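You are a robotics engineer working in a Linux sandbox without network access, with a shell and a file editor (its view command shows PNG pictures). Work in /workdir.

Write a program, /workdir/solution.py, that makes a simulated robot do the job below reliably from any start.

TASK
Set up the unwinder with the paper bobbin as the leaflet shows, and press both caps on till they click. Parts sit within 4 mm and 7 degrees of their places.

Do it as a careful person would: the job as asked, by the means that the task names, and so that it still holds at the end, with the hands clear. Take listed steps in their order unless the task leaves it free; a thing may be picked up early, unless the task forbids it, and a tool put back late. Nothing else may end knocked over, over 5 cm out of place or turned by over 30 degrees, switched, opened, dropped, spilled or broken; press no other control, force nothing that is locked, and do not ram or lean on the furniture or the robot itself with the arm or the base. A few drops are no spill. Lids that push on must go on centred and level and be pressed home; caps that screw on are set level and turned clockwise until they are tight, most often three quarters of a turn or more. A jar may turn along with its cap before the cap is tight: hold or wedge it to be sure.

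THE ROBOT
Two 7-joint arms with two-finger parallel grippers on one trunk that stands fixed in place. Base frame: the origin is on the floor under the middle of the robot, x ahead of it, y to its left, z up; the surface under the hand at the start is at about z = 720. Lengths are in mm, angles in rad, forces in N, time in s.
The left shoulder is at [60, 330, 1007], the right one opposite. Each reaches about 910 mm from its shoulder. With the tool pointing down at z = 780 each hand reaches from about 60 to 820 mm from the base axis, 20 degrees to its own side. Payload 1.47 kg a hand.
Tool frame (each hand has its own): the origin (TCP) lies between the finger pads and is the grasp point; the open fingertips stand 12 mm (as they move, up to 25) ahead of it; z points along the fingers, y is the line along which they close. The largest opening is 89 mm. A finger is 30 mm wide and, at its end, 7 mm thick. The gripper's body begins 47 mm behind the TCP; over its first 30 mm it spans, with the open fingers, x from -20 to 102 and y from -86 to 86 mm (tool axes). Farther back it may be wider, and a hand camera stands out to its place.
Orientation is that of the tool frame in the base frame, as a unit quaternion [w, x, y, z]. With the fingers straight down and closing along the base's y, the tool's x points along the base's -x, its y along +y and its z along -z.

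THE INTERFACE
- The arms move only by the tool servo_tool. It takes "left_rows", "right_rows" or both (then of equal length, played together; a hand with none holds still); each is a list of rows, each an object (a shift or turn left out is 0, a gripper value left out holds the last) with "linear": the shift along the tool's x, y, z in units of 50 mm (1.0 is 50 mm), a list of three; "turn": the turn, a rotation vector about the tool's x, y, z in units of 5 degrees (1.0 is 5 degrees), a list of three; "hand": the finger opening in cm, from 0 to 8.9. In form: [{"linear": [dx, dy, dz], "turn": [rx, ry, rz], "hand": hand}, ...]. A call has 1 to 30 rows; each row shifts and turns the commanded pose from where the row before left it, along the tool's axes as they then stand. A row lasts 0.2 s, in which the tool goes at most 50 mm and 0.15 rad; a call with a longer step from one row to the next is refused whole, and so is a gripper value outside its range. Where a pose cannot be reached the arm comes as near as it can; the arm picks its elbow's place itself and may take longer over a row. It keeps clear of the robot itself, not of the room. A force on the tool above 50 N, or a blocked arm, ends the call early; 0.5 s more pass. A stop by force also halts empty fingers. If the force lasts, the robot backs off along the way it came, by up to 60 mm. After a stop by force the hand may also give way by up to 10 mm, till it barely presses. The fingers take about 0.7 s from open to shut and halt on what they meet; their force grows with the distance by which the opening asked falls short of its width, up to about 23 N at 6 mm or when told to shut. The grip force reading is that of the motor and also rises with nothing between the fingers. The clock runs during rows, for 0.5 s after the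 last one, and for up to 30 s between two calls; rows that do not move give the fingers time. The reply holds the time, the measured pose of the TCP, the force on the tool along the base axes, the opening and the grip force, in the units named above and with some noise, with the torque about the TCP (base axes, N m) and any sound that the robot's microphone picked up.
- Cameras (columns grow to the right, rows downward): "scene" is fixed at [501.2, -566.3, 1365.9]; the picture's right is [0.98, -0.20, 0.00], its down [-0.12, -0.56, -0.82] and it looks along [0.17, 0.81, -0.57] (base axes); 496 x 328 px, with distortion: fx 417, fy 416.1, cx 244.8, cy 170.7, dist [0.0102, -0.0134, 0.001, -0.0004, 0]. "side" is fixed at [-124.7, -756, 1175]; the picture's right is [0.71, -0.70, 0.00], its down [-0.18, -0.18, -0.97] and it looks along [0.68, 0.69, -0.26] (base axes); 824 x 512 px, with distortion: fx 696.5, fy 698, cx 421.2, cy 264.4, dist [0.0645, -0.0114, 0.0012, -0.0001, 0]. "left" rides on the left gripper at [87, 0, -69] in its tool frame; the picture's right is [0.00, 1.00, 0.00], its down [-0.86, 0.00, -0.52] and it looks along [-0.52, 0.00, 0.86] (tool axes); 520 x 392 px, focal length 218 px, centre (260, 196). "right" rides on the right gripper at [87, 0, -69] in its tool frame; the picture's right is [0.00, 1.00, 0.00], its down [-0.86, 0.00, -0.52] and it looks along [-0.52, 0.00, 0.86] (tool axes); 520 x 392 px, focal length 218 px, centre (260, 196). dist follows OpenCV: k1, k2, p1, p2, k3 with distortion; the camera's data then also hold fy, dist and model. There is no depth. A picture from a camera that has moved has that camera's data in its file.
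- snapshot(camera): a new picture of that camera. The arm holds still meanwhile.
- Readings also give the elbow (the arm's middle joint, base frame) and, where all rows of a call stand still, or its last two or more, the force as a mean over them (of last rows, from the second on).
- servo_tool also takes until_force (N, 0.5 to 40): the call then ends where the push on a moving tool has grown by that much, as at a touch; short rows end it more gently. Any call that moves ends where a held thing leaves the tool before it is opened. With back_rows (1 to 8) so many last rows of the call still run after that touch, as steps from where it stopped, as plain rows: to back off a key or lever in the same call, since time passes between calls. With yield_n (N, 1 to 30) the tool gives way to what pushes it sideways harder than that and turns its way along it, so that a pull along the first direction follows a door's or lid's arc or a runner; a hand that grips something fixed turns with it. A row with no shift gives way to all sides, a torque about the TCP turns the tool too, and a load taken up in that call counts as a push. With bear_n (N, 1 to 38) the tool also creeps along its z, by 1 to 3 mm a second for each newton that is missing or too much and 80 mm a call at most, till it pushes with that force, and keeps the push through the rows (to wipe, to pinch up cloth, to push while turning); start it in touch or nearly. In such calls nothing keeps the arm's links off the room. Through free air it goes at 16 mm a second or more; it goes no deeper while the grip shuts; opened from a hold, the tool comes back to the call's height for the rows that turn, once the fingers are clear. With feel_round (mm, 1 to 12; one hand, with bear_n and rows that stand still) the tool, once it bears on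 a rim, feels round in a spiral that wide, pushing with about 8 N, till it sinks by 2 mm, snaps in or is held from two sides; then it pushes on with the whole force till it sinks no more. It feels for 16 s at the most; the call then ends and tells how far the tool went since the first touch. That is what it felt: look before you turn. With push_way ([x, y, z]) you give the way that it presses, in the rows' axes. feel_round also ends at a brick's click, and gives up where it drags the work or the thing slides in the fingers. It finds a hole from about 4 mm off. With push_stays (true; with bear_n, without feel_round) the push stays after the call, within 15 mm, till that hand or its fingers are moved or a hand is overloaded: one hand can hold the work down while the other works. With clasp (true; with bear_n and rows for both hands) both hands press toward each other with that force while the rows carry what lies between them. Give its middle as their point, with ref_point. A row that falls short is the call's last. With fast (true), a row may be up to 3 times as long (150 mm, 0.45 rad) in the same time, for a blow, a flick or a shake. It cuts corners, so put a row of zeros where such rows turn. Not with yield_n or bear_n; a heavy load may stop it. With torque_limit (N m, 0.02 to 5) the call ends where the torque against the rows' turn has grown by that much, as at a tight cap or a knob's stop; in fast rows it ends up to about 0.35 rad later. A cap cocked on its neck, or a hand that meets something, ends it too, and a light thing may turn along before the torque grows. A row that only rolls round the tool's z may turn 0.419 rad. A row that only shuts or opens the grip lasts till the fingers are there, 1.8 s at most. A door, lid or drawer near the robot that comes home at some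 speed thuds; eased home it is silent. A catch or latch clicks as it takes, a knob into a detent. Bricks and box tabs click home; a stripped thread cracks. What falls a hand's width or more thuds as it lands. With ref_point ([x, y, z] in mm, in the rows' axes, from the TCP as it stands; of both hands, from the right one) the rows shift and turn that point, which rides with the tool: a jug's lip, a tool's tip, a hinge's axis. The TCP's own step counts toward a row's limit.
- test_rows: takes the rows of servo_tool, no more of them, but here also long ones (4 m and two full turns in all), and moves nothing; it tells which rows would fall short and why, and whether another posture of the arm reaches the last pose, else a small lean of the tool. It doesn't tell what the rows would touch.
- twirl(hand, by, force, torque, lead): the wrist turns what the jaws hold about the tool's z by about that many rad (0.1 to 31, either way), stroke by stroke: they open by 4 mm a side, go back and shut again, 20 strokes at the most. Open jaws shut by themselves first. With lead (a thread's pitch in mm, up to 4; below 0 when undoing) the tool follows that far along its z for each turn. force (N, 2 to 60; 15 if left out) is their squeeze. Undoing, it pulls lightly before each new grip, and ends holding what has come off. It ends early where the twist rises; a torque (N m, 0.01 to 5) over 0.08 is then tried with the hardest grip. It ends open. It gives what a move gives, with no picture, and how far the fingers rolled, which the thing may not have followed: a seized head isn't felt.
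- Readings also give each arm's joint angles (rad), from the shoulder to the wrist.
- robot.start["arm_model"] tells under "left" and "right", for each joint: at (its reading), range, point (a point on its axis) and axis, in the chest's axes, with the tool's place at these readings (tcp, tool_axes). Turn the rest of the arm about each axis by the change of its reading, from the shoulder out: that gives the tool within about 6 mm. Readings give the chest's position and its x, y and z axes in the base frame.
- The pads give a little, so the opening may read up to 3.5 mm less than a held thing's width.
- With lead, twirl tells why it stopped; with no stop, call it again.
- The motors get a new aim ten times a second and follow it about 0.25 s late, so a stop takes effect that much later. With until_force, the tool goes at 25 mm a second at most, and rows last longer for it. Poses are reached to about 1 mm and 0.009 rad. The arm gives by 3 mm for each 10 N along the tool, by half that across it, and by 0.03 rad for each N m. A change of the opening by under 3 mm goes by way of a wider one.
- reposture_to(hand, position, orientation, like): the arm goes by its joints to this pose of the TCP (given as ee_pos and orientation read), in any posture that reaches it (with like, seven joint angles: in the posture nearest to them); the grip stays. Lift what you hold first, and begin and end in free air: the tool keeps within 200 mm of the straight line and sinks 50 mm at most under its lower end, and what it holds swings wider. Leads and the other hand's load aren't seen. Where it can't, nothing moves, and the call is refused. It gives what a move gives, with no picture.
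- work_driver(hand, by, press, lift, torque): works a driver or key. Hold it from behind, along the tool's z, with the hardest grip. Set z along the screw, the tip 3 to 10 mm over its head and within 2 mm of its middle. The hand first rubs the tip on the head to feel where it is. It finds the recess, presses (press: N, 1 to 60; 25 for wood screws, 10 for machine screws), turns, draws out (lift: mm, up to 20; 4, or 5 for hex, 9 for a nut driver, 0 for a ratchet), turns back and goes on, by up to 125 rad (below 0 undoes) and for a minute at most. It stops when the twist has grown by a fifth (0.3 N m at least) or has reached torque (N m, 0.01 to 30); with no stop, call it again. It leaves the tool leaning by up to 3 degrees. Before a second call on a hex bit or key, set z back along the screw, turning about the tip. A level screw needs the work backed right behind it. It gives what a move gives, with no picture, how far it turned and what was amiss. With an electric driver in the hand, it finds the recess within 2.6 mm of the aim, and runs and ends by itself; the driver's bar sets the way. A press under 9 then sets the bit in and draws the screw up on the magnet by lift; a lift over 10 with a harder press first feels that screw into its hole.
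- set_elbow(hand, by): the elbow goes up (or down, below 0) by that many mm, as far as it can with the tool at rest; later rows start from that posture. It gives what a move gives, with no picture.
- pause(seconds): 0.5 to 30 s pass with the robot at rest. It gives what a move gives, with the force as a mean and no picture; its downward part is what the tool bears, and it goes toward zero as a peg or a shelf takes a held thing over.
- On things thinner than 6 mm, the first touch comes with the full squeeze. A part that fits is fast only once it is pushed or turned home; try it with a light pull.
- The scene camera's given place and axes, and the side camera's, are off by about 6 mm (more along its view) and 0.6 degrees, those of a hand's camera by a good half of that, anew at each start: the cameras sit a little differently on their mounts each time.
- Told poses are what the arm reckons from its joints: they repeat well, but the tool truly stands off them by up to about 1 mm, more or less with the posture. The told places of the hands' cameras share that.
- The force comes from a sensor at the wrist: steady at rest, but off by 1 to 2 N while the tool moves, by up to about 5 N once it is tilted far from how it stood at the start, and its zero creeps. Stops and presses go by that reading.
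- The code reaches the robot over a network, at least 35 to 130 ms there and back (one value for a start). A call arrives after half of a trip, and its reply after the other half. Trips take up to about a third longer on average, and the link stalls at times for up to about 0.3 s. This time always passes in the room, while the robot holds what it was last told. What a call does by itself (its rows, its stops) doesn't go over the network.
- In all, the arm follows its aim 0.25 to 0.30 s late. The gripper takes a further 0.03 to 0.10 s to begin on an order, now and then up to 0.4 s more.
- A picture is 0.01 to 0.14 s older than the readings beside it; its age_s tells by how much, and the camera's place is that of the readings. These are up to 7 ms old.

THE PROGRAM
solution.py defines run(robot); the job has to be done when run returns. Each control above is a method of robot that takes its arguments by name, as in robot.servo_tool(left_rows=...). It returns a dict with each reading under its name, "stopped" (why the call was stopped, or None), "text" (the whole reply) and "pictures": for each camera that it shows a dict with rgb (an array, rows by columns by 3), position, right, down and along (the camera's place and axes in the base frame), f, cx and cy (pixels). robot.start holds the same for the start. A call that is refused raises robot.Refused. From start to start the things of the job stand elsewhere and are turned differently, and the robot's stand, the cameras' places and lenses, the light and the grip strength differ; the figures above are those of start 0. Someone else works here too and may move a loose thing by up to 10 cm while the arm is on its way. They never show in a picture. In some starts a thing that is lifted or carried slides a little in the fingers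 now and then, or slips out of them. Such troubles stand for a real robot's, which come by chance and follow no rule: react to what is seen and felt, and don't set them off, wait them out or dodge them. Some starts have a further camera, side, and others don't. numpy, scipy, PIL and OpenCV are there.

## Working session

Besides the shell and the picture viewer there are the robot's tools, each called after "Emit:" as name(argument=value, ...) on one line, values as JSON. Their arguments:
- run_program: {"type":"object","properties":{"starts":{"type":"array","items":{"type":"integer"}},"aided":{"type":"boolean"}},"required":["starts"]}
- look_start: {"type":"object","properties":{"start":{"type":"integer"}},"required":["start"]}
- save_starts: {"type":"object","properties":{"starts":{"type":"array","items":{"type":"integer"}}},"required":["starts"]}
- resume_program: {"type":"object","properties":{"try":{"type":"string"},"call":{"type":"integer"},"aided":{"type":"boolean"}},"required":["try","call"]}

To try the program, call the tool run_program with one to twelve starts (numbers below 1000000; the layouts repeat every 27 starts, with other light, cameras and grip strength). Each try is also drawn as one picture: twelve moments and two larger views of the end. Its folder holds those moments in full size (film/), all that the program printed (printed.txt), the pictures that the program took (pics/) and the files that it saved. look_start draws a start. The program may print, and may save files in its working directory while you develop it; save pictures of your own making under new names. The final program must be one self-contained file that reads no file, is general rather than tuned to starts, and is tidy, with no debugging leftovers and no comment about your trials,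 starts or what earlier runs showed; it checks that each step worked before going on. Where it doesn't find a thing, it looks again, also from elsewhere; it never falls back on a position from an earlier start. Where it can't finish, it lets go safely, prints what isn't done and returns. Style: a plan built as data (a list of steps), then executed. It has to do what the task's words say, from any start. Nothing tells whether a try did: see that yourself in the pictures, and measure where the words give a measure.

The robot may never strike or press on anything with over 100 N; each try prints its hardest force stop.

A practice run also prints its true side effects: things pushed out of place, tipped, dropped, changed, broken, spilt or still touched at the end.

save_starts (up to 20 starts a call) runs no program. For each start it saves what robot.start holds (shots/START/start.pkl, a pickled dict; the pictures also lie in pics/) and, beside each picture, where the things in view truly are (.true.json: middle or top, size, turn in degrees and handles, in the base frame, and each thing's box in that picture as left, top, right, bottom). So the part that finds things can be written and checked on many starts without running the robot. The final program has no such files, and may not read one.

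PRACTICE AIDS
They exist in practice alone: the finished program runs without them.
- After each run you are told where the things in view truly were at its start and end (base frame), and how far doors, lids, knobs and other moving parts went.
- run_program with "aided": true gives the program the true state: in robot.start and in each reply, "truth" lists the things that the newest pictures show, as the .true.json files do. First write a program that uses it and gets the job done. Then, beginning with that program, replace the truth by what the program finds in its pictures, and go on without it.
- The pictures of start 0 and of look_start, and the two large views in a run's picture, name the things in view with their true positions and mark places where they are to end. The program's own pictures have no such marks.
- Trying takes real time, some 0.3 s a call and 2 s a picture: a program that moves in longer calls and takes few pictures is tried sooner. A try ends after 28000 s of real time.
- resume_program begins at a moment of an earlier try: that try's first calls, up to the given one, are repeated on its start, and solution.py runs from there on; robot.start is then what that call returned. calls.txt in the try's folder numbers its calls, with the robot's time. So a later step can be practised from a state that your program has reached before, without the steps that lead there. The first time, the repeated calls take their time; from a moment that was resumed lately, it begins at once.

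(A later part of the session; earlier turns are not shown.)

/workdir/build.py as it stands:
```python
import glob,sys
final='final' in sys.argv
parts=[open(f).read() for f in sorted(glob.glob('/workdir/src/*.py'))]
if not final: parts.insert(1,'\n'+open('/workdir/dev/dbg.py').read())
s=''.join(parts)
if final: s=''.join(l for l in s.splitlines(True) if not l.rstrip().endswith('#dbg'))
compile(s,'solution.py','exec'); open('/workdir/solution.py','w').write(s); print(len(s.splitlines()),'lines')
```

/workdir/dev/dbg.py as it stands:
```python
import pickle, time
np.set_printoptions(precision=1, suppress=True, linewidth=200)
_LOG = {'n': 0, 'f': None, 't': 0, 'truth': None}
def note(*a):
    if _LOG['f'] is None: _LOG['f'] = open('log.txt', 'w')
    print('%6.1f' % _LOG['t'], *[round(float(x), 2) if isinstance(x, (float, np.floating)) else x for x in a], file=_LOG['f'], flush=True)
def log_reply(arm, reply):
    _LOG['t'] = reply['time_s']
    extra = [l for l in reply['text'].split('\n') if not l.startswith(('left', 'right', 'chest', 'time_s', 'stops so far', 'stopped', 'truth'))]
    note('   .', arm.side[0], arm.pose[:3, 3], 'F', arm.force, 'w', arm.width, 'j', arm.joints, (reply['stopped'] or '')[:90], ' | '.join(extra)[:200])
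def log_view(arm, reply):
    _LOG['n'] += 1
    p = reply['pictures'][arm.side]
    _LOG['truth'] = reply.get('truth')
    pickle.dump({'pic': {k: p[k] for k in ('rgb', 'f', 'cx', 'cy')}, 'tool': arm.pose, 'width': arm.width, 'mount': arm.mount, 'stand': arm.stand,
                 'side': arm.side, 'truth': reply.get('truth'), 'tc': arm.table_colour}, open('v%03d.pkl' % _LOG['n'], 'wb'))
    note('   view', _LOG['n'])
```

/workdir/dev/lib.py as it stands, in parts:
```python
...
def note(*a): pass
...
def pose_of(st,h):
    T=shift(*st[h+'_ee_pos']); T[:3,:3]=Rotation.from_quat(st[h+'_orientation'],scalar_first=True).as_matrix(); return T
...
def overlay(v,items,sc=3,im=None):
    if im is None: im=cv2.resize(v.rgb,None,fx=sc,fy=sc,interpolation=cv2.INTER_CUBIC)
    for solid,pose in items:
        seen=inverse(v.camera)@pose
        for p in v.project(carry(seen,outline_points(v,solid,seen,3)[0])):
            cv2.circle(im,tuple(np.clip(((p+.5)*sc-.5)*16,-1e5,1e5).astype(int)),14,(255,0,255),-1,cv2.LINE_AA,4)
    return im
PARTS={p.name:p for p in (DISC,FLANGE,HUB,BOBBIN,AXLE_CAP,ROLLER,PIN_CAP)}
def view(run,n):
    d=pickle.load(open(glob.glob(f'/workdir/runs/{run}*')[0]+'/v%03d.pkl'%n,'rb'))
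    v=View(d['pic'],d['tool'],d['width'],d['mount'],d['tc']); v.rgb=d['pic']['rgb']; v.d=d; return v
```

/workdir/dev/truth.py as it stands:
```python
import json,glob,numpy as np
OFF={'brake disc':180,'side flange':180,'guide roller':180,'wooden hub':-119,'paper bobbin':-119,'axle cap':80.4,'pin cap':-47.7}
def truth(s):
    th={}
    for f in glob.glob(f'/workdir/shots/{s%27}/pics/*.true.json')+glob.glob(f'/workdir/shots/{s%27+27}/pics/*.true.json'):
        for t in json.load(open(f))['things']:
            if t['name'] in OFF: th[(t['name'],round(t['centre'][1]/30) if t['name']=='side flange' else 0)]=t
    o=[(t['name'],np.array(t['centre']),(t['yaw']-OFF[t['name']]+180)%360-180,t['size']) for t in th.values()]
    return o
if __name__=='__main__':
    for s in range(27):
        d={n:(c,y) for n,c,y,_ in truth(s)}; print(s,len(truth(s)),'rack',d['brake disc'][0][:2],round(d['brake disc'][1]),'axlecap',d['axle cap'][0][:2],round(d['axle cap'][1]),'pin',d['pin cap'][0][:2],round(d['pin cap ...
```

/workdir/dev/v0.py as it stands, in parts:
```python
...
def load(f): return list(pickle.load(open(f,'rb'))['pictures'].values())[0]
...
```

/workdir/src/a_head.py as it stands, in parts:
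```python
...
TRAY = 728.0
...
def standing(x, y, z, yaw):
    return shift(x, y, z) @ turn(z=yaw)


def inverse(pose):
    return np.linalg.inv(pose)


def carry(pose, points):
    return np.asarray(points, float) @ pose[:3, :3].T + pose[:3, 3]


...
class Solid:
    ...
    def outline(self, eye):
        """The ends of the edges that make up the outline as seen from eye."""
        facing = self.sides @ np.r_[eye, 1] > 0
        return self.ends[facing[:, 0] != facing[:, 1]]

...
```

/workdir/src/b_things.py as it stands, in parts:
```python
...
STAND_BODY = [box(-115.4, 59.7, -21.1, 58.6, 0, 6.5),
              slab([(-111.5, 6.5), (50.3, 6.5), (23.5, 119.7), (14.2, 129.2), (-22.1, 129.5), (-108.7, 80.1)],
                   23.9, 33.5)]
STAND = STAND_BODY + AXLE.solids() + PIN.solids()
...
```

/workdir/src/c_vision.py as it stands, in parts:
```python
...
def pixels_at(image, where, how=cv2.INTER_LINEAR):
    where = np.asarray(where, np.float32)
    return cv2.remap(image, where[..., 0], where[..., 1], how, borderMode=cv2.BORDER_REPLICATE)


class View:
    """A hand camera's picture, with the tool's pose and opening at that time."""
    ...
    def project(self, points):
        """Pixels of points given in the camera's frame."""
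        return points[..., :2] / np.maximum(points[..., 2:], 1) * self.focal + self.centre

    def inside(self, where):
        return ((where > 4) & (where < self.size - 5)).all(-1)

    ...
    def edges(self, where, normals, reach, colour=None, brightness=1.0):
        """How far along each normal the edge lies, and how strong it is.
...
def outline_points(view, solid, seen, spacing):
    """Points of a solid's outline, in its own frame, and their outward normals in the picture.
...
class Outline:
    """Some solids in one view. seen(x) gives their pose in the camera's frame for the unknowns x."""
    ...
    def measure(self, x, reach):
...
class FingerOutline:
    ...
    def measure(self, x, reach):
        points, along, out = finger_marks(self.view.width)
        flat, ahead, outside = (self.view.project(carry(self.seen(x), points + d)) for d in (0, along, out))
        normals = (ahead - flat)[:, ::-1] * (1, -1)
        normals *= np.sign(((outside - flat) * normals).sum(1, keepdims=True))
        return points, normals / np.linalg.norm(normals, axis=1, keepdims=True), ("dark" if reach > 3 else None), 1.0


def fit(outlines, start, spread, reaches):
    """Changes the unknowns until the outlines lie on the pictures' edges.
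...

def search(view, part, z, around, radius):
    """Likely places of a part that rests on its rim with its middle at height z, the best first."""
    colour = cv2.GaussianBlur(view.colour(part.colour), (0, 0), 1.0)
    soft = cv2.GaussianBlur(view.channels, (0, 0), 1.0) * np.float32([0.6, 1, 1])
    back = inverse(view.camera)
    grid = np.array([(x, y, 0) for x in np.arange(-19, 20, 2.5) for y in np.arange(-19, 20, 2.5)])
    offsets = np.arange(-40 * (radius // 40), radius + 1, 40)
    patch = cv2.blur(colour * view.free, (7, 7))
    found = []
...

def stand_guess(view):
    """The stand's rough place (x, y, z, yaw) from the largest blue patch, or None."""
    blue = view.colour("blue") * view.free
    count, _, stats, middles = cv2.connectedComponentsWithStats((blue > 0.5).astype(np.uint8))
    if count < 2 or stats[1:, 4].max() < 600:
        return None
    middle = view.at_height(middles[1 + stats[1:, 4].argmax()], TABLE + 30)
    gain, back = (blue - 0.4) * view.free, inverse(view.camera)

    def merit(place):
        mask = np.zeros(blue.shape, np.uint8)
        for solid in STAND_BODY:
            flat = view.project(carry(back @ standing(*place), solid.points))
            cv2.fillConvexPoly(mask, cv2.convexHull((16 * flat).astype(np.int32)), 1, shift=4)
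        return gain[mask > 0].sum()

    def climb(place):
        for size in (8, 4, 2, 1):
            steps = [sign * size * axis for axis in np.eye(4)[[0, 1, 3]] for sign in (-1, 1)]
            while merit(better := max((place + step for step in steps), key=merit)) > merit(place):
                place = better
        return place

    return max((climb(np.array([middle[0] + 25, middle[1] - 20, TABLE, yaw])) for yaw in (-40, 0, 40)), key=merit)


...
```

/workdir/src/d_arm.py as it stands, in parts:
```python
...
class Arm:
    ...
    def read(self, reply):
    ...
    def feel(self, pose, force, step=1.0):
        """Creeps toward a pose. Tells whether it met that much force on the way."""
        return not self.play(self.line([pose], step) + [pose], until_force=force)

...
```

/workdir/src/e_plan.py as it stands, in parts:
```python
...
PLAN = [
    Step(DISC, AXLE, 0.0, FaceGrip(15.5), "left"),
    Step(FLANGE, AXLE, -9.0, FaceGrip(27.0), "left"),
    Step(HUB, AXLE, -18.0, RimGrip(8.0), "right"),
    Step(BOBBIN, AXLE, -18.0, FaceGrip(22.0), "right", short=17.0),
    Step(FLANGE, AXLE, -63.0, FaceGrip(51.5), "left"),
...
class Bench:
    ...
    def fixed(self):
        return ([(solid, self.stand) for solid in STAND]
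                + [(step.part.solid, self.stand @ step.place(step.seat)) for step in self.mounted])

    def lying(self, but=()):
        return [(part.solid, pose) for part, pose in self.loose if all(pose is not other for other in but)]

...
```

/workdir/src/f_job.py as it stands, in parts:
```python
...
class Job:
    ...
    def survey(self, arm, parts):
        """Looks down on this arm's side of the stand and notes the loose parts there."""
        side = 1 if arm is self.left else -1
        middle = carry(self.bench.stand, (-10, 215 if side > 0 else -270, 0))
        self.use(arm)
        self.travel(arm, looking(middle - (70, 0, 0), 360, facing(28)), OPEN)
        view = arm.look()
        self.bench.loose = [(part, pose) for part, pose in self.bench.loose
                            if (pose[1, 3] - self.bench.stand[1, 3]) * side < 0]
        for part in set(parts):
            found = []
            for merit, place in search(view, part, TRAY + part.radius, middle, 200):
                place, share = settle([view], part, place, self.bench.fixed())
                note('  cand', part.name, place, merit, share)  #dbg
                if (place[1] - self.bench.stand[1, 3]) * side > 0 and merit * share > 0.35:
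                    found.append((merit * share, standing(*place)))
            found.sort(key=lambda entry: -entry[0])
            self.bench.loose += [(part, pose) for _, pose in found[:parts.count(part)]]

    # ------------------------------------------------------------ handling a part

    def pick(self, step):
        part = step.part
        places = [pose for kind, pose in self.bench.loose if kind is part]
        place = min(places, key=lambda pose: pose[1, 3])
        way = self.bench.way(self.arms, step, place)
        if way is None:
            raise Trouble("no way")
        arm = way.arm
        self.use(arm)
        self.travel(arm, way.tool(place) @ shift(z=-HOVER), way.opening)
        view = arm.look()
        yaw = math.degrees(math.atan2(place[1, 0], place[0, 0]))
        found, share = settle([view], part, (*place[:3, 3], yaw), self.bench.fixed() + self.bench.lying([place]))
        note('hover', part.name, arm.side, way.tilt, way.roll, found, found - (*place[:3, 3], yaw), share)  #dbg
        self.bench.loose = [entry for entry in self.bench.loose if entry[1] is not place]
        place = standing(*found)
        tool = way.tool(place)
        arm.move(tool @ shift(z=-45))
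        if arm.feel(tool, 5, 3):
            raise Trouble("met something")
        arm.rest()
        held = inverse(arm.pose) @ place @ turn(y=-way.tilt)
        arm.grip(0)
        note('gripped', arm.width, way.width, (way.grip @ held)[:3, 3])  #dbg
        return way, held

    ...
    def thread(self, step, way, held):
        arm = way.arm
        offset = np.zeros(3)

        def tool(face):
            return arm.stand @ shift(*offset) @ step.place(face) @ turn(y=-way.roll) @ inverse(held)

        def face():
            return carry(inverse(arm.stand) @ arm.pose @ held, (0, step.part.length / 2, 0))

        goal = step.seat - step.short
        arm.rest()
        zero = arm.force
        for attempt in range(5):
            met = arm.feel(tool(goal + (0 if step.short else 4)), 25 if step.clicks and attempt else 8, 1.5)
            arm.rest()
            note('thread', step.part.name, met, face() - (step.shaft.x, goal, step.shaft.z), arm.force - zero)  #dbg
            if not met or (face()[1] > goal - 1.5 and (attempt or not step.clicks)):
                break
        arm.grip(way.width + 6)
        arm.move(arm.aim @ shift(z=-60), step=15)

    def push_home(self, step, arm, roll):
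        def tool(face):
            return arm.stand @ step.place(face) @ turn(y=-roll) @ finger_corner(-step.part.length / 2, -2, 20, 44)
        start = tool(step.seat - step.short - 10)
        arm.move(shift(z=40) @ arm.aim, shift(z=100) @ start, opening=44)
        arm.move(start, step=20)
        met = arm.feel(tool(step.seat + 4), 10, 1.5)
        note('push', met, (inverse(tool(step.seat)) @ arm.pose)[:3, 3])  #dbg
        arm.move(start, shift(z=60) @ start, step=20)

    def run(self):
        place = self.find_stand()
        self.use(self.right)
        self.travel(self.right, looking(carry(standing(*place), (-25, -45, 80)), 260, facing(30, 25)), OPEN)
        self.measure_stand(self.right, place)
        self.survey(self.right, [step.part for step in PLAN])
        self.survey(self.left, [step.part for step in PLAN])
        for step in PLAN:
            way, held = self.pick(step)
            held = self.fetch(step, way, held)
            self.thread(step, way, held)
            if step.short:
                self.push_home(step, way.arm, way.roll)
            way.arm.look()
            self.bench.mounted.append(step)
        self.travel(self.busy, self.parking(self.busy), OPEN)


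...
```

View /workdir/m1.png

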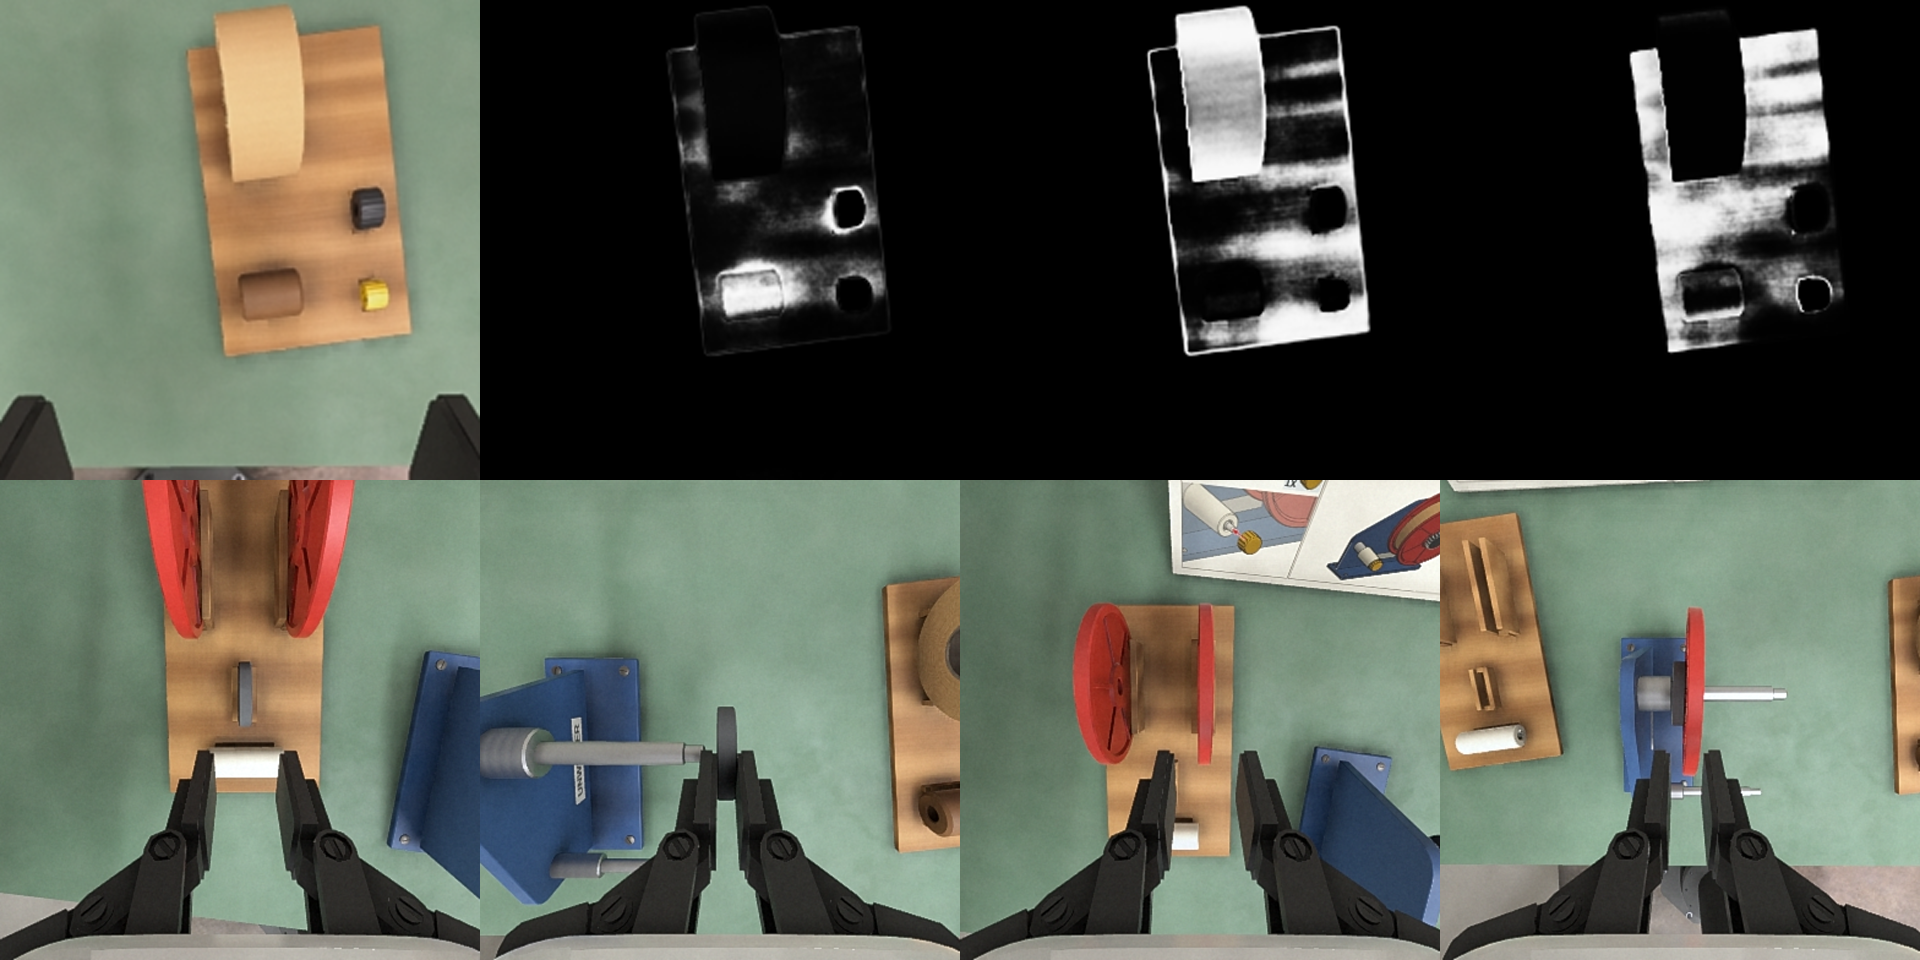

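```bash
cd /workdir; python3 - <<'E'
s=open('src/c_vision.py').read()
a=s.index('def search('); b=s.index('def stand_guess(')
s=s[:a]+'''def search(view, part, z, tiles):
    """Likely places (x, y, z, yaw) of a part that rests on its rim with its middle at height z.

    tiles are the middles (x, y) of the 40 mm squares to look in.
    """
    colour = cv2.GaussianBlur(view.colour(part.colour), (0, 0), 1.0)
    soft = cv2.GaussianBlur(view.channels, (0, 0), 0.8) * np.float32([0.7, 1, 1])
    back = inverse(view.camera)
    grid = np.array([(x, y, 0) for x in np.arange(-19, 20, 2.5) for y in np.arange(-19, 20, 2.5)])
    patch = cv2.blur(colour * view.free, (7, 7))
    found = []
    for tile in [np.array([x, y, z]) for x, y in tiles]:
        probes = view.project(carry(back, tile + grid + (0, 0, part.radius * 0.7)))[None]
        if (pixels_at(patch, probes) * view.inside(probes)).max() < 0.2:
            continue
        for yaw in np.arange(-90, 90, 5 if part.radius > 40 else 9):
            seen = back @ standing(*tile, yaw)
            spacing = (2 * part.radius + part.length) * view.focal / max(seen[2, 3], 50) / 20
            points, normals = outline_points(view, part.solid, seen, spacing)
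            flat = view.project(carry(seen, points) + (grid @ back[:3, :3].T)[:, None])
            shown = view.inside(flat) * pixels_at(view.free, flat)
            contrast = np.linalg.norm(pixels_at(soft, flat - 1.7 * normals) - pixels_at(soft, flat + 1.7 * normals), axis=2)
            inner, core = flat - 2.5 * normals, (flat + flat.mean(1, keepdims=True)) / 2
            merit = (2 * contrast / (contrast + 12) + np.sqrt(pixels_at(colour, core) * pixels_at(colour, inner))) / 3
            merit = (merit * shown).sum(1) / np.maximum(shown.sum(1), 0.75 * len(points))
            found.append((merit.max(), *(tile + grid[merit.argmax()]), yaw))
    places = []
    for _, *place in sorted(found, reverse=True):
        if all(math.dist(place[:2], other[:2]) > 8 or abs(place[3] - other[3]) > 20 for other in places):
            places.append(place)
    return places[:8]


def settle(views, part, place, others=(), height=0.15):
    """The exact place (x, y, z, yaw) of a resting part near the given one, and how well it fits, up to 1."""
    outlines = [Outline(view, [part.solid], part.colour,
                        lambda x, back=inverse(view.camera): back @ standing(*x), others) for view in views]
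    place, share = fit(outlines, place, (8, 8, height, 15), (3, 3, 2, 2, 1.5))
    return place, share * min(filled(view, part, standing(*place)) for view in views)


def filled(view, part, pose):
    """How well the colour inside a part's outline suits the part, up to 1."""
    flat = view.project(carry(inverse(view.camera) @ pose, part.solid.points))
    mask = np.zeros(view.free.shape, np.uint8)
    cv2.fillConvexPoly(mask, cv2.convexHull(np.clip(16 * flat, -1e5, 1e5).astype(np.int32)), 1, shift=4)
    shown = cv2.erode(mask, np.ones((3, 3), np.uint8)) * view.free > 0
    if shown.sum() < 0.3 * cv2.contourArea(cv2.convexHull(flat.astype(np.float32))) + 1:
        return 0.0
    return min(1.0, float(np.sqrt(view.colour(part.colour)[shown]).mean()) / 0.7)


def locate(view, part, levels, tiles, others=()):
    """The distinct places at which a part may rest on one of the levels, with their fit, the best first."""
    found = [settle([view], part, place, others) for level in levels
             for place in search(view, part, level + part.radius, tiles)]
    places = []
    for place, quality in sorted(found, key=lambda entry: -entry[1]):
        if all(math.dist(place[:2], other[:2]) > 25 for other, _ in places):
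            places.append((place, quality))
    return places


'''+s[b:]
open('src/c_vision.py','w').write(s)
E
cat > dev/t4.py <<'E'
from lib import *
import json
from multiprocessing import Pool
stands=json.load(open('/workdir/dev/stands.json'))
def job(s):
    d=pickle.load(open(f'/workdir/shots/{s}/start.pkl','rb')); T=truth(s); out=[]
    S=standing(707,stands[str(s%27)][1],720,0)
    for h in ('left','right'):
        v=View(d['pictures'][h],pose_of(d,h),d[h+'_gripper_width'])
        side=1 if h=='left' else -1
        tiles=[carry(S,(x,side*y,0))[:2] for x in range(-180,170,40) for y in range(60,470,40)]
        for n,part in PARTS.items():
            tr=[(c,y) for m,c,y,_ in T if m==n and (c[1]-S[1,3])*side>0]
            vis=[]
            for c,y in tr:
                fl=v.project(carry(inverse(v.camera)@standing(*c,y),part.solid.points))
                if (v.inside(fl)*pixels_at(v.free,fl[None])[0]).mean()>.9: vis.append((c,y))
            r=locate(v,part,[TRAY],tiles,[(x,S) for x in STAND])
            false=max([q for p,q in r if all(math.dist(p[:2],c[:2])>22 for c,y in tr)],default=0)
            out.append((n,'F',false,s,h,0))
            for c,y in vis:
                m=[(q,p) for p,q in r if math.dist(p[:2],c[:2])<22]
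                out.append((n,'T',m[0][0] if m else 0,s,h,((m[0][1][3]-y+90)%180-90) if m else 0))
    return out
t=time.time()
with Pool(2) as P: R=sum(P.map(job,range(40)),[])
for n in PARTS:
    Tr=sorted((round(r[2],2),r[3],r[4][0]) for r in R if r[0]==n and r[1]=='T'); Fa=sorted(((round(r[2],2),r[3],r[4][0]) for r in R if r[0]==n and r[1]=='F'),reverse=True)
    print(n,len(Tr),'true',Tr[:5],'med',Tr[len(Tr)//2][0] if Tr else 0,'\n   false',Fa[:5],'yaw err',np.sort(np.abs([r[5] for r in R if r[0]==n and r[1]=='T']))[-4:])
print(time.time()-t)
E
OMP_NUM_THREADS=1 python3 dev/t4.py
```

```text
brake disc 39 true [(0.72, 27, 'l'), (0.74, 25, 'l'), (0.79, 17, 'l'), (0.79, 30, 'l'), (0.79, 38, 'l')] med 0.89 
   false [(1.0, 14, 'l'), (0.87, 4, 'l'), (0.85, 8, 'l'), (0.85, 5, 'r'), (0.82, 20, 'l')] yaw err [2.51 3.44 3.83 4.95]
side flange 71 true [(0.68, 6, 'l'), (0.68, 12, 'l'), (0.7, 17, 'l'), (0.7, 30, 'l'), (0.71, 8, 'l')] med 0.79 
   false [(0.95, 34, 'l'), (0.88, 6, 'l'), (0.85, 35, 'l'), (0.84, 33, 'l'), (0.79, 20, 'l')] yaw err [1.11 1.26 2.52 3.4 ]
wooden hub 39 true [(0.52, 13, 'r'), (0.54, 23, 'r'), (0.59, 22, 'r'), (0.59, 27, 'r'), (0.6, 12, 'r')] med 0.76 
   false [(0.81, 36, 'r'), (0.79, 19, 'l'), (0.7, 30, 'l'), (0.7, 14, 'l'), (0.69, 37, 'l')] yaw err [13.2  17.52 18.99 88.45]
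paper bobbin 37 true [(0.56, 29, 'r'), (0.64, 0, 'r'), (0.65, 3, 'r'), (0.76, 7, 'r'), (0.76, 31, 'r')] med 0.87 
   false [(0.68, 4, 'r'), (0.6, 27, 'r'), (0.6, 2, 'r'), (0.54, 20, 'l'), (0.52, 34, 'l')] yaw err [2.9  3.09 3.18 9.91]
axle cap 39 true [(0.77, 29, 'r'), (0.86, 3, 'r'), (0.91, 23, 'r'), (0.93, 2, 'r'), (0.93, 22, 'r')] med 1.0 
   false [(0.87, 36, 'l'), (0.87, 16, 'l'), (0.86, 25, 'l'), (0.85, 26, 'l'), (0.8, 21, 'l')] yaw err [ 7.32  7.37  8.44 38.47]
guide roller 37 true [(0.88, 26, 'l'), (0.89, 22, 'l'), (0.9, 8, 'l'), (0.94, 19, 'l'), (0.96, 17, 'l')] med 1.0 
   false [(0.76, 24, 'r'), (0.71, 22, 'r'), (0.7, 36, 'l'), (0.68, 18, 'l'), (0.58, 10, 'r')] yaw err [1.61 2.   2.54 3.25]
pin cap 40 true [(0.82, 4, 'r'), (0.82, 33, 'r'), (0.86, 18, 'r'), (0.86, 36, 'r'), (0.87, 17, 'r')] med 1.0 
   false [(0.76, 0, 'r'), (0.32, 32, 'l'), (0.28, 9, 'l'), (0.13, 18, 'r'), (0.09, 19, 'r')] yaw err [65.71 82.89 84.64 85.73]
150.15706396102905
```

```bash
cd /workdir; cat > dev/t5.py <<'E'
from lib import *
import json
stands=json.load(open('/workdir/dev/stands.json'))
ims=[]
for n,s,h in [('brake disc',14,'left'),('brake disc',4,'left'),('brake disc',5,'right'),('side flange',34,'left'),('side flange',6,'left'),('wooden hub',36,'right'),('wooden hub',19,'left'),('paper bobbin',4,'right'),('axle cap',36,'left'),('axle cap',16,'left'),('guide roller',24,'right'),('pin cap',0,'right')]:
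    d=pickle.load(open(f'/workdir/shots/{s}/start.pkl','rb')); T=truth(s); part=PARTS[n]
    S=standing(707,stands[str(s%27)][1],720,0)
    v=View(d['pictures'][h],pose_of(d,h),d[h+'_gripper_width']); v.rgb=d['pictures'][h]['rgb']
    side=1 if h=='left' else -1
    tiles=[carry(S,(x,side*y,0))[:2] for x in range(-180,170,40) for y in range(60,470,40)]
    r=locate(v,part,[TRAY],tiles,[(x,S) for x in STAND])
    p=[p for p,q in r if all(math.dist(p[:2],c[:2])>22 for m,c,y,_ in T if m==n)][0]
    im=overlay(v,[(part.solid,standing(*p))],2); c=(v.project(carry(inverse(v.camera),p[:3]))*2).astype(int)
    im=np.pad(im,((120,120),(120,120),(0,0))); ims.append(im[c[1]:c[1]+240,c[0]:c[0]+240])
Image.fromarray(np.vstack([np.hstack(ims[:6]),np.hstack(ims[6:])])).save('/workdir/m1.png')
E
python3 dev/t5.py
```

```text
(no output)
```

View /workdir/m1.png

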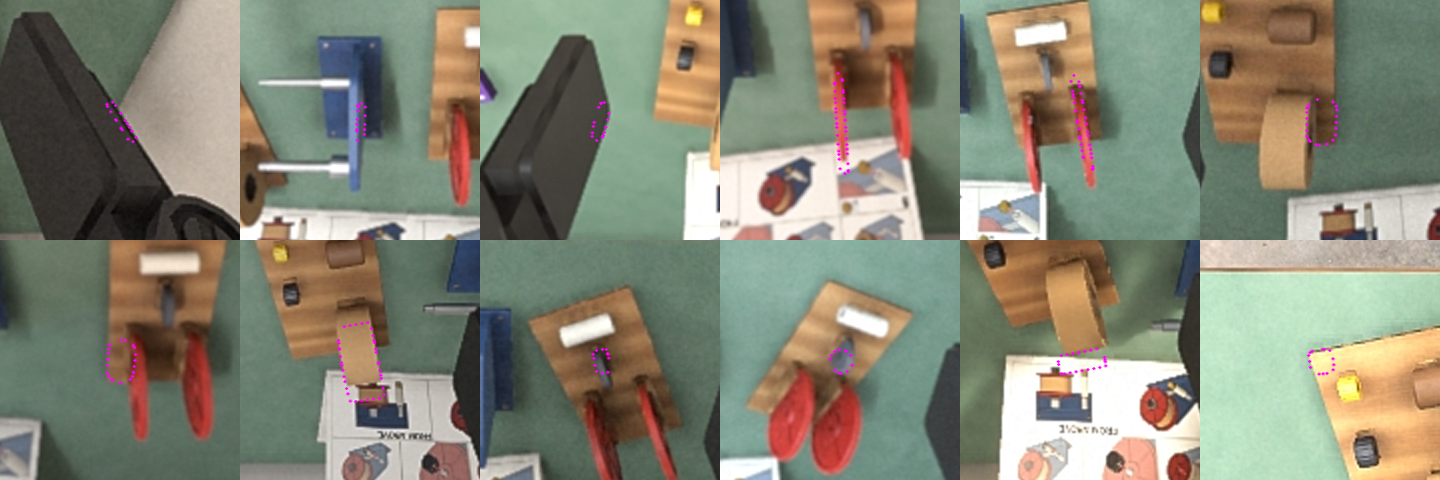

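```bash
cd /workdir; python3 - <<'E'
s=open('src/c_vision.py').read()
a=s.index('def settle('); b=s.index('def stand_guess(')
s=s[:a]+'''def settle(views, part, place, others=(), height=0.15):
    """The exact place (x, y, z, yaw) of a resting part near the given one, and how well it fits, up to 1."""
    outlines = [Outline(view, [part.solid], part.colour,
                        lambda x, back=inverse(view.camera): back @ standing(*x), others) for view in views]
    place, _ = fit(outlines, place, (8, 8, height, 15), (3, 3, 2, 2, 1.5))
    return place, min(support(outline, place) * filled(outline.view, part, standing(*place)) for outline in outlines)


def support(outline, x):
    """How well edges bear an outline out on all of its sides, up to 1."""
    points, normals, _, _ = outline.measure(x, 2)
    if len(points) < 10:
        return 0.0
    miss, strength = outline.view.edges(outline.view.project(carry(outline.seen(x), points)), normals, 2, None, 0.7)
    agreement = strength ** 2 / (strength ** 2 + 25) * np.exp(-0.5 * (miss / 0.8) ** 2)
    main = np.linalg.eigh(normals.T @ normals)[1].T
    weights = np.clip(np.r_[main, -main] @ normals.T - 0.6, 0, 1)
    return float(np.prod((weights @ agreement + 0.03) / (weights.sum(1) + 0.2)) ** 0.35)


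def silhouette(view, solid, pose):
    flat = view.project(carry(inverse(view.camera) @ pose, solid.points))
    mask = np.zeros(view.free.shape, np.uint8)
    return cv2.fillConvexPoly(mask, cv2.convexHull(np.clip(16 * flat, -1e5, 1e5).astype(np.int32)), 1, shift=4)


def filled(view, part, pose):
    """How well the colour inside a part's outline suits the part, up to 1."""
    inner = cv2.erode(silhouette(view, part.solid, pose), np.ones((3, 3), np.uint8))
    shown = inner * view.free > 0
    if shown.sum() <= 0.4 * inner.sum():
        return 0.0
    return min(1.0, float(np.sqrt(view.colour(part.colour)[shown]).mean()) / 0.7)


def locate(view, part, levels, tiles, others=()):
    """The distinct places at which a part may rest on one of the levels, with their fit, the best first."""
    found = [settle([view], part, place, others) for level in levels
             for place in search(view, part, level + part.radius, tiles)]
    places = []
    for place, quality in sorted(found, key=lambda entry: -entry[1]):
        if all(math.dist(place[:2], other[:2]) > max(25, 0.8 * part.radius) for other, _ in places):
            places.append((place, quality))
    return places


'''+s[b:]
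s=s.replace('''        mask = np.zeros(blue.shape, np.uint8)
        for solid in STAND_BODY:
            flat = view.project(carry(back @ standing(*place), solid.points))
            cv2.fillConvexPoly(mask, cv2.convexHull((16 * flat).astype(np.int32)), 1, shift=4)
        return gain[mask > 0].sum()
''','''        return gain[sum(silhouette(view, solid, standing(*place)) for solid in STAND_BODY) > 0].sum()
''').replace("gain, back = (blue - 0.4) * view.free, inverse(view.camera)","gain = (blue - 0.4) * view.free")
open('src/c_vision.py','w').write(s)
E
OMP_NUM_THREADS=1 python3 dev/t4.py
```

```text
brake disc 39 true [(0.41, 28, 'l'), (0.44, 30, 'l'), (0.48, 27, 'l'), (0.52, 38, 'l'), (0.53, 25, 'l')] med 0.62 
   false [(0.49, 0, 'r'), (0.36, 18, 'l'), (0.35, 5, 'l'), (0.34, 30, 'l'), (0.32, 11, 'r')] yaw err [2.31 2.64 4.95 5.56]
side flange 71 true [(0, 8, 'l'), (0.37, 7, 'l'), (0.4, 28, 'l'), (0.42, 14, 'l'), (0.42, 30, 'l')] med 0.6 
   false [(0.59, 8, 'l'), (0.42, 6, 'l'), (0.38, 14, 'l'), (0.37, 1, 'l'), (0.36, 32, 'l')] yaw err [1.11 1.26 1.58 2.52]
wooden hub 39 true [(0.26, 23, 'r'), (0.27, 13, 'r'), (0.27, 27, 'r'), (0.36, 11, 'r'), (0.36, 24, 'r')] med 0.48 
   false [(0.46, 37, 'l'), (0.46, 36, 'r'), (0.45, 3, 'r'), (0.43, 19, 'l'), (0.4, 15, 'l')] yaw err [17.52 18.19 18.22 18.99]
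paper bobbin 37 true [(0.3, 29, 'r'), (0.44, 7, 'r'), (0.45, 31, 'r'), (0.49, 3, 'r'), (0.55, 0, 'r')] med 0.67 
   false [(0.46, 20, 'l'), (0.37, 34, 'l'), (0.37, 6, 'l'), (0.32, 21, 'r'), (0.31, 25, 'r')] yaw err [2.9  3.09 3.18 9.91]
axle cap 39 true [(0.67, 3, 'r'), (0.69, 29, 'r'), (0.71, 2, 'r'), (0.71, 23, 'r'), (0.73, 18, 'r')] med 0.78 
   false [(0.51, 31, 'l'), (0.5, 11, 'l'), (0.5, 5, 'l'), (0.48, 32, 'l'), (0.48, 25, 'l')] yaw err [ 6.04  6.11  9.53 10.7 ]
guide roller 37 true [(0.61, 22, 'l'), (0.7, 26, 'l'), (0.73, 19, 'l'), (0.73, 27, 'l'), (0.74, 8, 'l')] med 0.82 
   false [(0.43, 18, 'l'), (0.41, 22, 'r'), (0.4, 37, 'r'), (0.38, 10, 'r'), (0.36, 14, 'r')] yaw err [1.41 1.87 2.54 3.25]
pin cap 40 true [(0.42, 33, 'r'), (0.49, 4, 'r'), (0.56, 27, 'r'), (0.57, 30, 'r'), (0.59, 15, 'r')] med 0.72 
   false [(0.34, 0, 'r'), (0.2, 32, 'l'), (0.16, 9, 'l'), (0.08, 18, 'r'), (0.04, 19, 'r')] yaw err [65.71 76.88 87.16 89.57]
141.257080078125
```

```bash
cd /workdir; python3 - <<'E'
s=open('src/c_vision.py').read()
s=s.replace("def search(view, part, z, tiles):","def search(view, part, z, tiles, widest):")
s=s.replace('''    tiles are the middles (x, y) of the 40 mm squares to look in.
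''','''    tiles are the middles (x, y) of the 40 mm squares to look in; widest is the largest yaw to try.
''')
s=s.replace("np.arange(-90, 90, 5 if part.radius > 40 else 9)","np.arange(-widest, widest + 1, 5 if part.radius > 40 else 9)")
s=s.replace("def locate(view, part, levels, tiles, others=()):","def locate(view, part, levels, tiles, widest, others=()):")
s=s.replace("level + part.radius, tiles)]","level + part.radius, tiles, widest)]")
open('src/c_vision.py','w').write(s)
s=open('src/f_job.py').read()
a=s.index("        for part in set(parts):"); b=s.index("    # ------------------------------------------------------------ handling")
s=s[:a]+'''        tiles = [carry(self.bench.stand, (x, side * y, 0))[:2] for x in range(-180, 170, 40) for y in range(60, 470, 40)]
        for part in set(parts):
            found = locate(view, part, [TRAY], tiles, 45, self.bench.fixed())
            note('  cand', part.name, *[(place, round(quality, 2)) for place, quality in found[:3]])  #dbg
            self.bench.loose += [(part, standing(*place)) for place, _ in found[:parts.count(part)]]

'''+s[b:]
s=s.replace('''        self.survey(self.right, [step.part for step in PLAN])
        self.survey(self.left, [step.part for step in PLAN])
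''','''        for arm in (self.right, self.left):
            self.survey(arm, [step.part for step in PLAN if step.side == arm.side])
''')
s=s.replace('''        found, share = settle([view], part, (*place[:3, 3], yaw), self.bench.fixed() + self.bench.lying([place]))
''','''        found, share = locate(view, part, [TRAY], [place[:2, 3]], 45, self.bench.fixed() + self.bench.lying([place]))[0]
''')
s=s.replace("25 if step.clicks and attempt else 8","30 if step.clicks and attempt else 8").replace("arm.feel(tool(goal + (0 if step.short else 4))","arm.feel(tool(goal + (0 if step.short else 25 if step.clicks else 10))")
s=s.replace("arm.feel(tool(step.seat + 4), 10, 1.5)","arm.feel(tool(step.seat + 12), 10, 1.5)")
open('src/f_job.py','w').write(s)
E
python3 build.py
```

```text
1038 lines
```

Emit:
run_program(starts=[1], aided=true)

```text
start 1: the program ran to its end; ended at 429 s after 223 calls; force stops 0; side effects: none; picture: runs/010_start1/film.png
truly, at the start (base frame, mm): brake disc middle [709.0, 361.0, 752.0], turned -172.0 degrees; side flange middle [798.0, 409.0, 787.0], turned -172.0 degrees; wooden hub middle [637.0, -138.0, 746.0], turned -111.0 degrees; paper bobbin middle [767.0, -128.0, 777.0], turned -111.0 degrees; side flange middle [808.0, 340.0, 787.0], turned -172.0 degrees; guide roller middle [654.0, 354.0, 740.0], turned -172.0 degrees; axle cap middle [702.0, -212.0, 742.0], turned 88.0 degrees; pin cap middle [637.0, -219.0, 738.0], turned -40.0 degrees; bobbin cradle middle [716.0, -164.0, 730.0], turned -83.0 degrees
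truly, at the end (base frame, mm): brake disc middle [705.0, 151.0, 824.0], turned -1.0 degrees; side flange middle [705.0, 88.0, 825.0], turned 0.0 degrees; wooden hub middle [705.0, 115.0, 824.0], turned 0.0 degrees; paper bobbin middle [705.0, 116.0, 824.0], turned -1.0 degrees; side flange middle [705.0, 142.0, 825.0], turned -180.0 degrees; guide roller middle [613.0, 115.0, 782.0], turned 0.0 degrees; axle cap middle [705.0, 72.0, 825.0], turned 0.0 degrees; pin cap middle [613.0, 75.0, 782.0], turned 0.0 degrees; orange packet middle [655.0, -450.0, 728.0], turned -6.0 degrees
truly, parts that move: brown mailer left inner wall turns from 90 (shut) to 0 (open) degrees: 0 at the start, 0 to 0 on the way, 0 at the end; brown mailer left wall top turns from 90 (shut) to 0 (open) degrees: 0 at the start, 0 to 0 on the way, 0 at the end; brown mailer left outer wall turns from 90 (shut) to 0 (open) degrees: -0 at the start, -0 to -0 on the way, -0 at the end; brown mailer left back ear turns from 90 (shut) to 0 (open) degrees: 0 at the start, 0 to 0 on the way, 0 at the end; brown mailer left front ear turns from 90 (shut) to 0 (open) degrees: -0 at the start, -0 to -0 on the way, -0 at the end
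```

```bash
cd /workdir; cat > dev/lg <<'E'
#!/bin/bash
# lg run [from to]: summary, or all lines in a time span
f=$(ls -d /workdir/runs/$1* | tail -1)/log.txt
if [ -z "$2" ]; then grep -v '   view' $f | awk '!/^ *[0-9.]+    \. / || /sound|click|heard|passed its limit|left the tool|short/' | sed 's/ j \[[^]]*\]//; s/array//g' | cut -c1-${W:-200}
else awk -v a=$2 -v b=$3 '$1>=a && $1<=b' $f | sed 's/ j \[[^]]*\]//; s/array//g; s/stopped in row/row/; s/: the force on the tool changed by as much.*line, a/ FELT/' | cut -c1-${W:-170}; fi
E
chmod +x dev/lg; dev/lg 010
```

```text
  18.4 stand left [704.6 155.2 719.3  -0.2] [-3.3  0.2 -0.1] 0.95
  18.4 wall 480.0
  37.7 stand right [705.4 156.3 720.8   0. ] [-0.4  0.6  4.1] 0.94
  44.9   cand paper bobbin (([ 769.5, -127.7,  777. ,    6.8]), 0.42) (([ 656.1, -187.1,  777. ,    7. ]), 0.14)
  44.9   cand axle cap (([ 702.6, -211.7,  742.5,    8.9]), 0.77) (([608.9, 113.7, 742.5, -47.8]), 0.05) (([ 505.3, -128.2,  742.5,   37.4]), 0.04)
  44.9   cand wooden hub (([ 638. , -138.1,  745.5,    8. ]), 0.48) (([ 703.1, -205.5,  745.5,   14.5]), 0.06)
  44.9   cand pin cap (([ 637.2, -219.2,  738. ,    6.8]), 0.76) (([810.4, -90.4, 738. , -25.8]), 0.02)
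  53.8   cand brake disc (([708.7, 359.6, 751.5,   7.4]), 0.69)
  53.8   cand side flange (([797.8, 407. , 787. ,   7.9]), 0.56) (([807.1, 337.3, 787. ,   7.6]), 0.37)
  53.8   cand guide roller (([653.8, 352. , 740. ,   7.7]), 0.88) (([664.2, 323.7, 740. ,  25.7]), 0.12)
  59.8 hover brake disc left 25 25 [709.2 359.9 751.5   8.4] [ 0.4  0.3 -0.   1. ] 0.67
  67.3 gripped 9.2 9 [ 0.2 -0.1 -0.2]
  71.4 in hand [0.7 0.1 0.9] [0.4 0.  0.5] 1.0 9.2
  77.7 in hand [0.7 0.1 0.9] [0.6 0.  0.6] 1.0 9.2
  95.7 thread brake disc True [-0.1 -0.7  0.4] [-0.2 -2.4  2.5]
 104.7 hover side flange left 25 25 [808.3 338.5 787.    7.7] [1.2 1.1 0.  0.1] 0.41
 112.3 gripped 8.8 9 [-0.1 -0.5 -0. ]
 116.4 in hand [0.4 0.2 2. ] [-0.2  0.  -0.5] 0.97 8.8
 122.8 in hand [0.1 0.1 1.7] [-0.2  0.  -0.2] 1.0 8.8
 140.0 thread side flange False [ 0.6 -0.5  0.6] [ 2.3 -9.2  0.8]
 153.1 hover wooden hub right 0 35 [ 637.2 -137.8  745.5    6.7] [-0.8  0.4  0.  -1.3] 0.39
 161.4 gripped 35.2 35.0 [ 0.1 -0.1  0. ]
 165.5 in hand [ 0.  -0.6  0.7] [1.2 0.  0. ] 0.93 35.2
 170.9 in hand [-0.  -0.9  1. ] [1.  0.  0.2] 0.9 35.2
 185.4 thread wooden hub True [ 0.2  0.  -0.5] [-0.3 -0.9  0.2]
 195.4 hover paper bobbin right 25 25 [ 769.1 -127.1  777.     6.5] [-0.4  0.6  0.1 -0.2] 0.21
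 203.7 gripped 44.0 44 [ 0.3  0.5 -0.1]
 207.8 in hand [-0.3  0.2  2.9] [ 0.2  0.  -0.1] 0.72 44.0
 213.5 in hand [-0.4  0.1  2.9] [ 0.1  0.  -0.1] 0.8 44.0
 225.2 thread paper bobbin False [ 0.7  0.2 -0.4] [ 0.  -0.6  0.2]
 240.3 push True [-0.2 -1.1  0.3]
 251.9 hover side flange left 25 25 [799.  407.9 787.    7.8] [ 1.3  0.9 -0.  -0. ] 0.47
 259.9 gripped 9.2 9 [ 0.1 -0.6 -0.1]
 263.9 in hand [ 0.2 -0.   1.8] [-0.2  0.  -0.3] 1.0 8.8
 271.0 in hand [0.2 0.  1.7] [-0.1  0.  -0.3] 1.0 8.8
 279.6 thread side flange True [ 0.5 -0.1  0.6] [-0.2 -1.   0.3]
 292.1 hover axle cap right 0 25 [ 701.9 -211.1  742.5   17.1] [-0.7  0.6  0.   8.3] 0.42
 300.1 gripped 29.6 29.0 [ 0.   0.5 -0.1]
 304.1 in hand [ 0.2 -0.8  3.1] [-3.3 -0.  -0.7] 1.0 29.6
 310.2 in hand [ 0.2 -0.7  2.9] [-3.   0.  -0.4] 0.94 29.6
 316.3 thread axle cap True [-0.1 -3.6 -0.7] [-1.4 -2.9 -0.9]
 319.9    . r [698.   62.1 841.1] F [-1.  -2.4  0.2] w 28.8 stopped in row 15 (right hand): the force on the tool changed by as much as was asked; the heard: snap
 321.1 thread axle cap True [ 0.2 -1.6 -1.3] [-1.9 -2.3 -0.4]
 325.6 thread axle cap True [ 0.4 -1.5 -1.5] [-2.2 -2.4 -0.1]
 330.9 not arrived [ 2.1  4.4 -0.5] [ 0.7 -1.7  0. ] 35.2
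right_grasp_force: 0.1
right_joint angles: [0.778, 0.716, -0.215, 1.126, -0.159, 0.991, 2.281]
right_elbow: [232.1, -175.8, 1195.0]
right joints allow a turn about the tool's z of: [0.873, -5.585]
chest position: [0.1, 0.2, 1006.9]
chest axes: [[1.0, 0.0, 0.0], [0.0, 1.0, 0.0], [0.0, 0.0, 1.0]]
 341.2 hover guide roller left 0 25 [654.1 352.2 740.    7.8] [0.3 0.2 0.  0. ] 0.87
 349.1 gripped 23.6 24.0 [-0.2 -0.   0.1]
 353.1 in hand [ 0.  -0.3 -0.1] [-0. -0. -0.] 0.94 23.6
 359.8 in hand [ 0.  -0.2 -0.1] [ 0.3 -0.  -0. ] 1.0 23.6
 375.4 thread guide roller True [-0.2 -1.2  0.7] [ 0.9 -0.8  2.5]
 387.7 hover pin cap right 0 25 [ 636.7 -218.   738.    17.5] [-0.5  1.3  0.  10.7] 0.44
 395.8 gripped 20.4 20.0 [ 0.1  0.1 -0.2]
 399.9 in hand [-0.2 -0.4  2.2] [-0.  -0.   0.1] 0.65 20.4
 406.3 in hand [-0.1 -0.1  2.3] [-0.3 -0.   0.2] 0.61 20.4
 411.6    . r [605.2  66.1 799.4] F [ 2.4  0.6 -2.1] w 20.4 stopped in row 16 (right hand): the force on the tool changed by as much as was asked; the heard: snap
 412.8 thread pin cap True [ 0.9 -0.2 -1.2] [ 3.1  2.5 -5.5]
 418.2 thread pin cap True [ 1.5  3.  -3.1] [-1.2 -2.9 -0.4]
 421.2 not arrived [ 2.3  2.7 -2.7] [ 0.8 -2.5 -0.2] 25.6
right_grasp_force: 0.0
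right_joint angles: [0.855, 0.588, -0.155, 1.679, -0.391, 0.628, 2.611]
right_elbow: [201.0, -180.2, 1222.0]
right joints allow a turn about the tool's z of: [1.222, -5.934]
chest position: [0.1, 0.2, 1006.9]
chest axes: [[1.0, 0.0, 0.0], [0.0, 1.0, 0.0], [0.0, 0.0, 1.0]]
```

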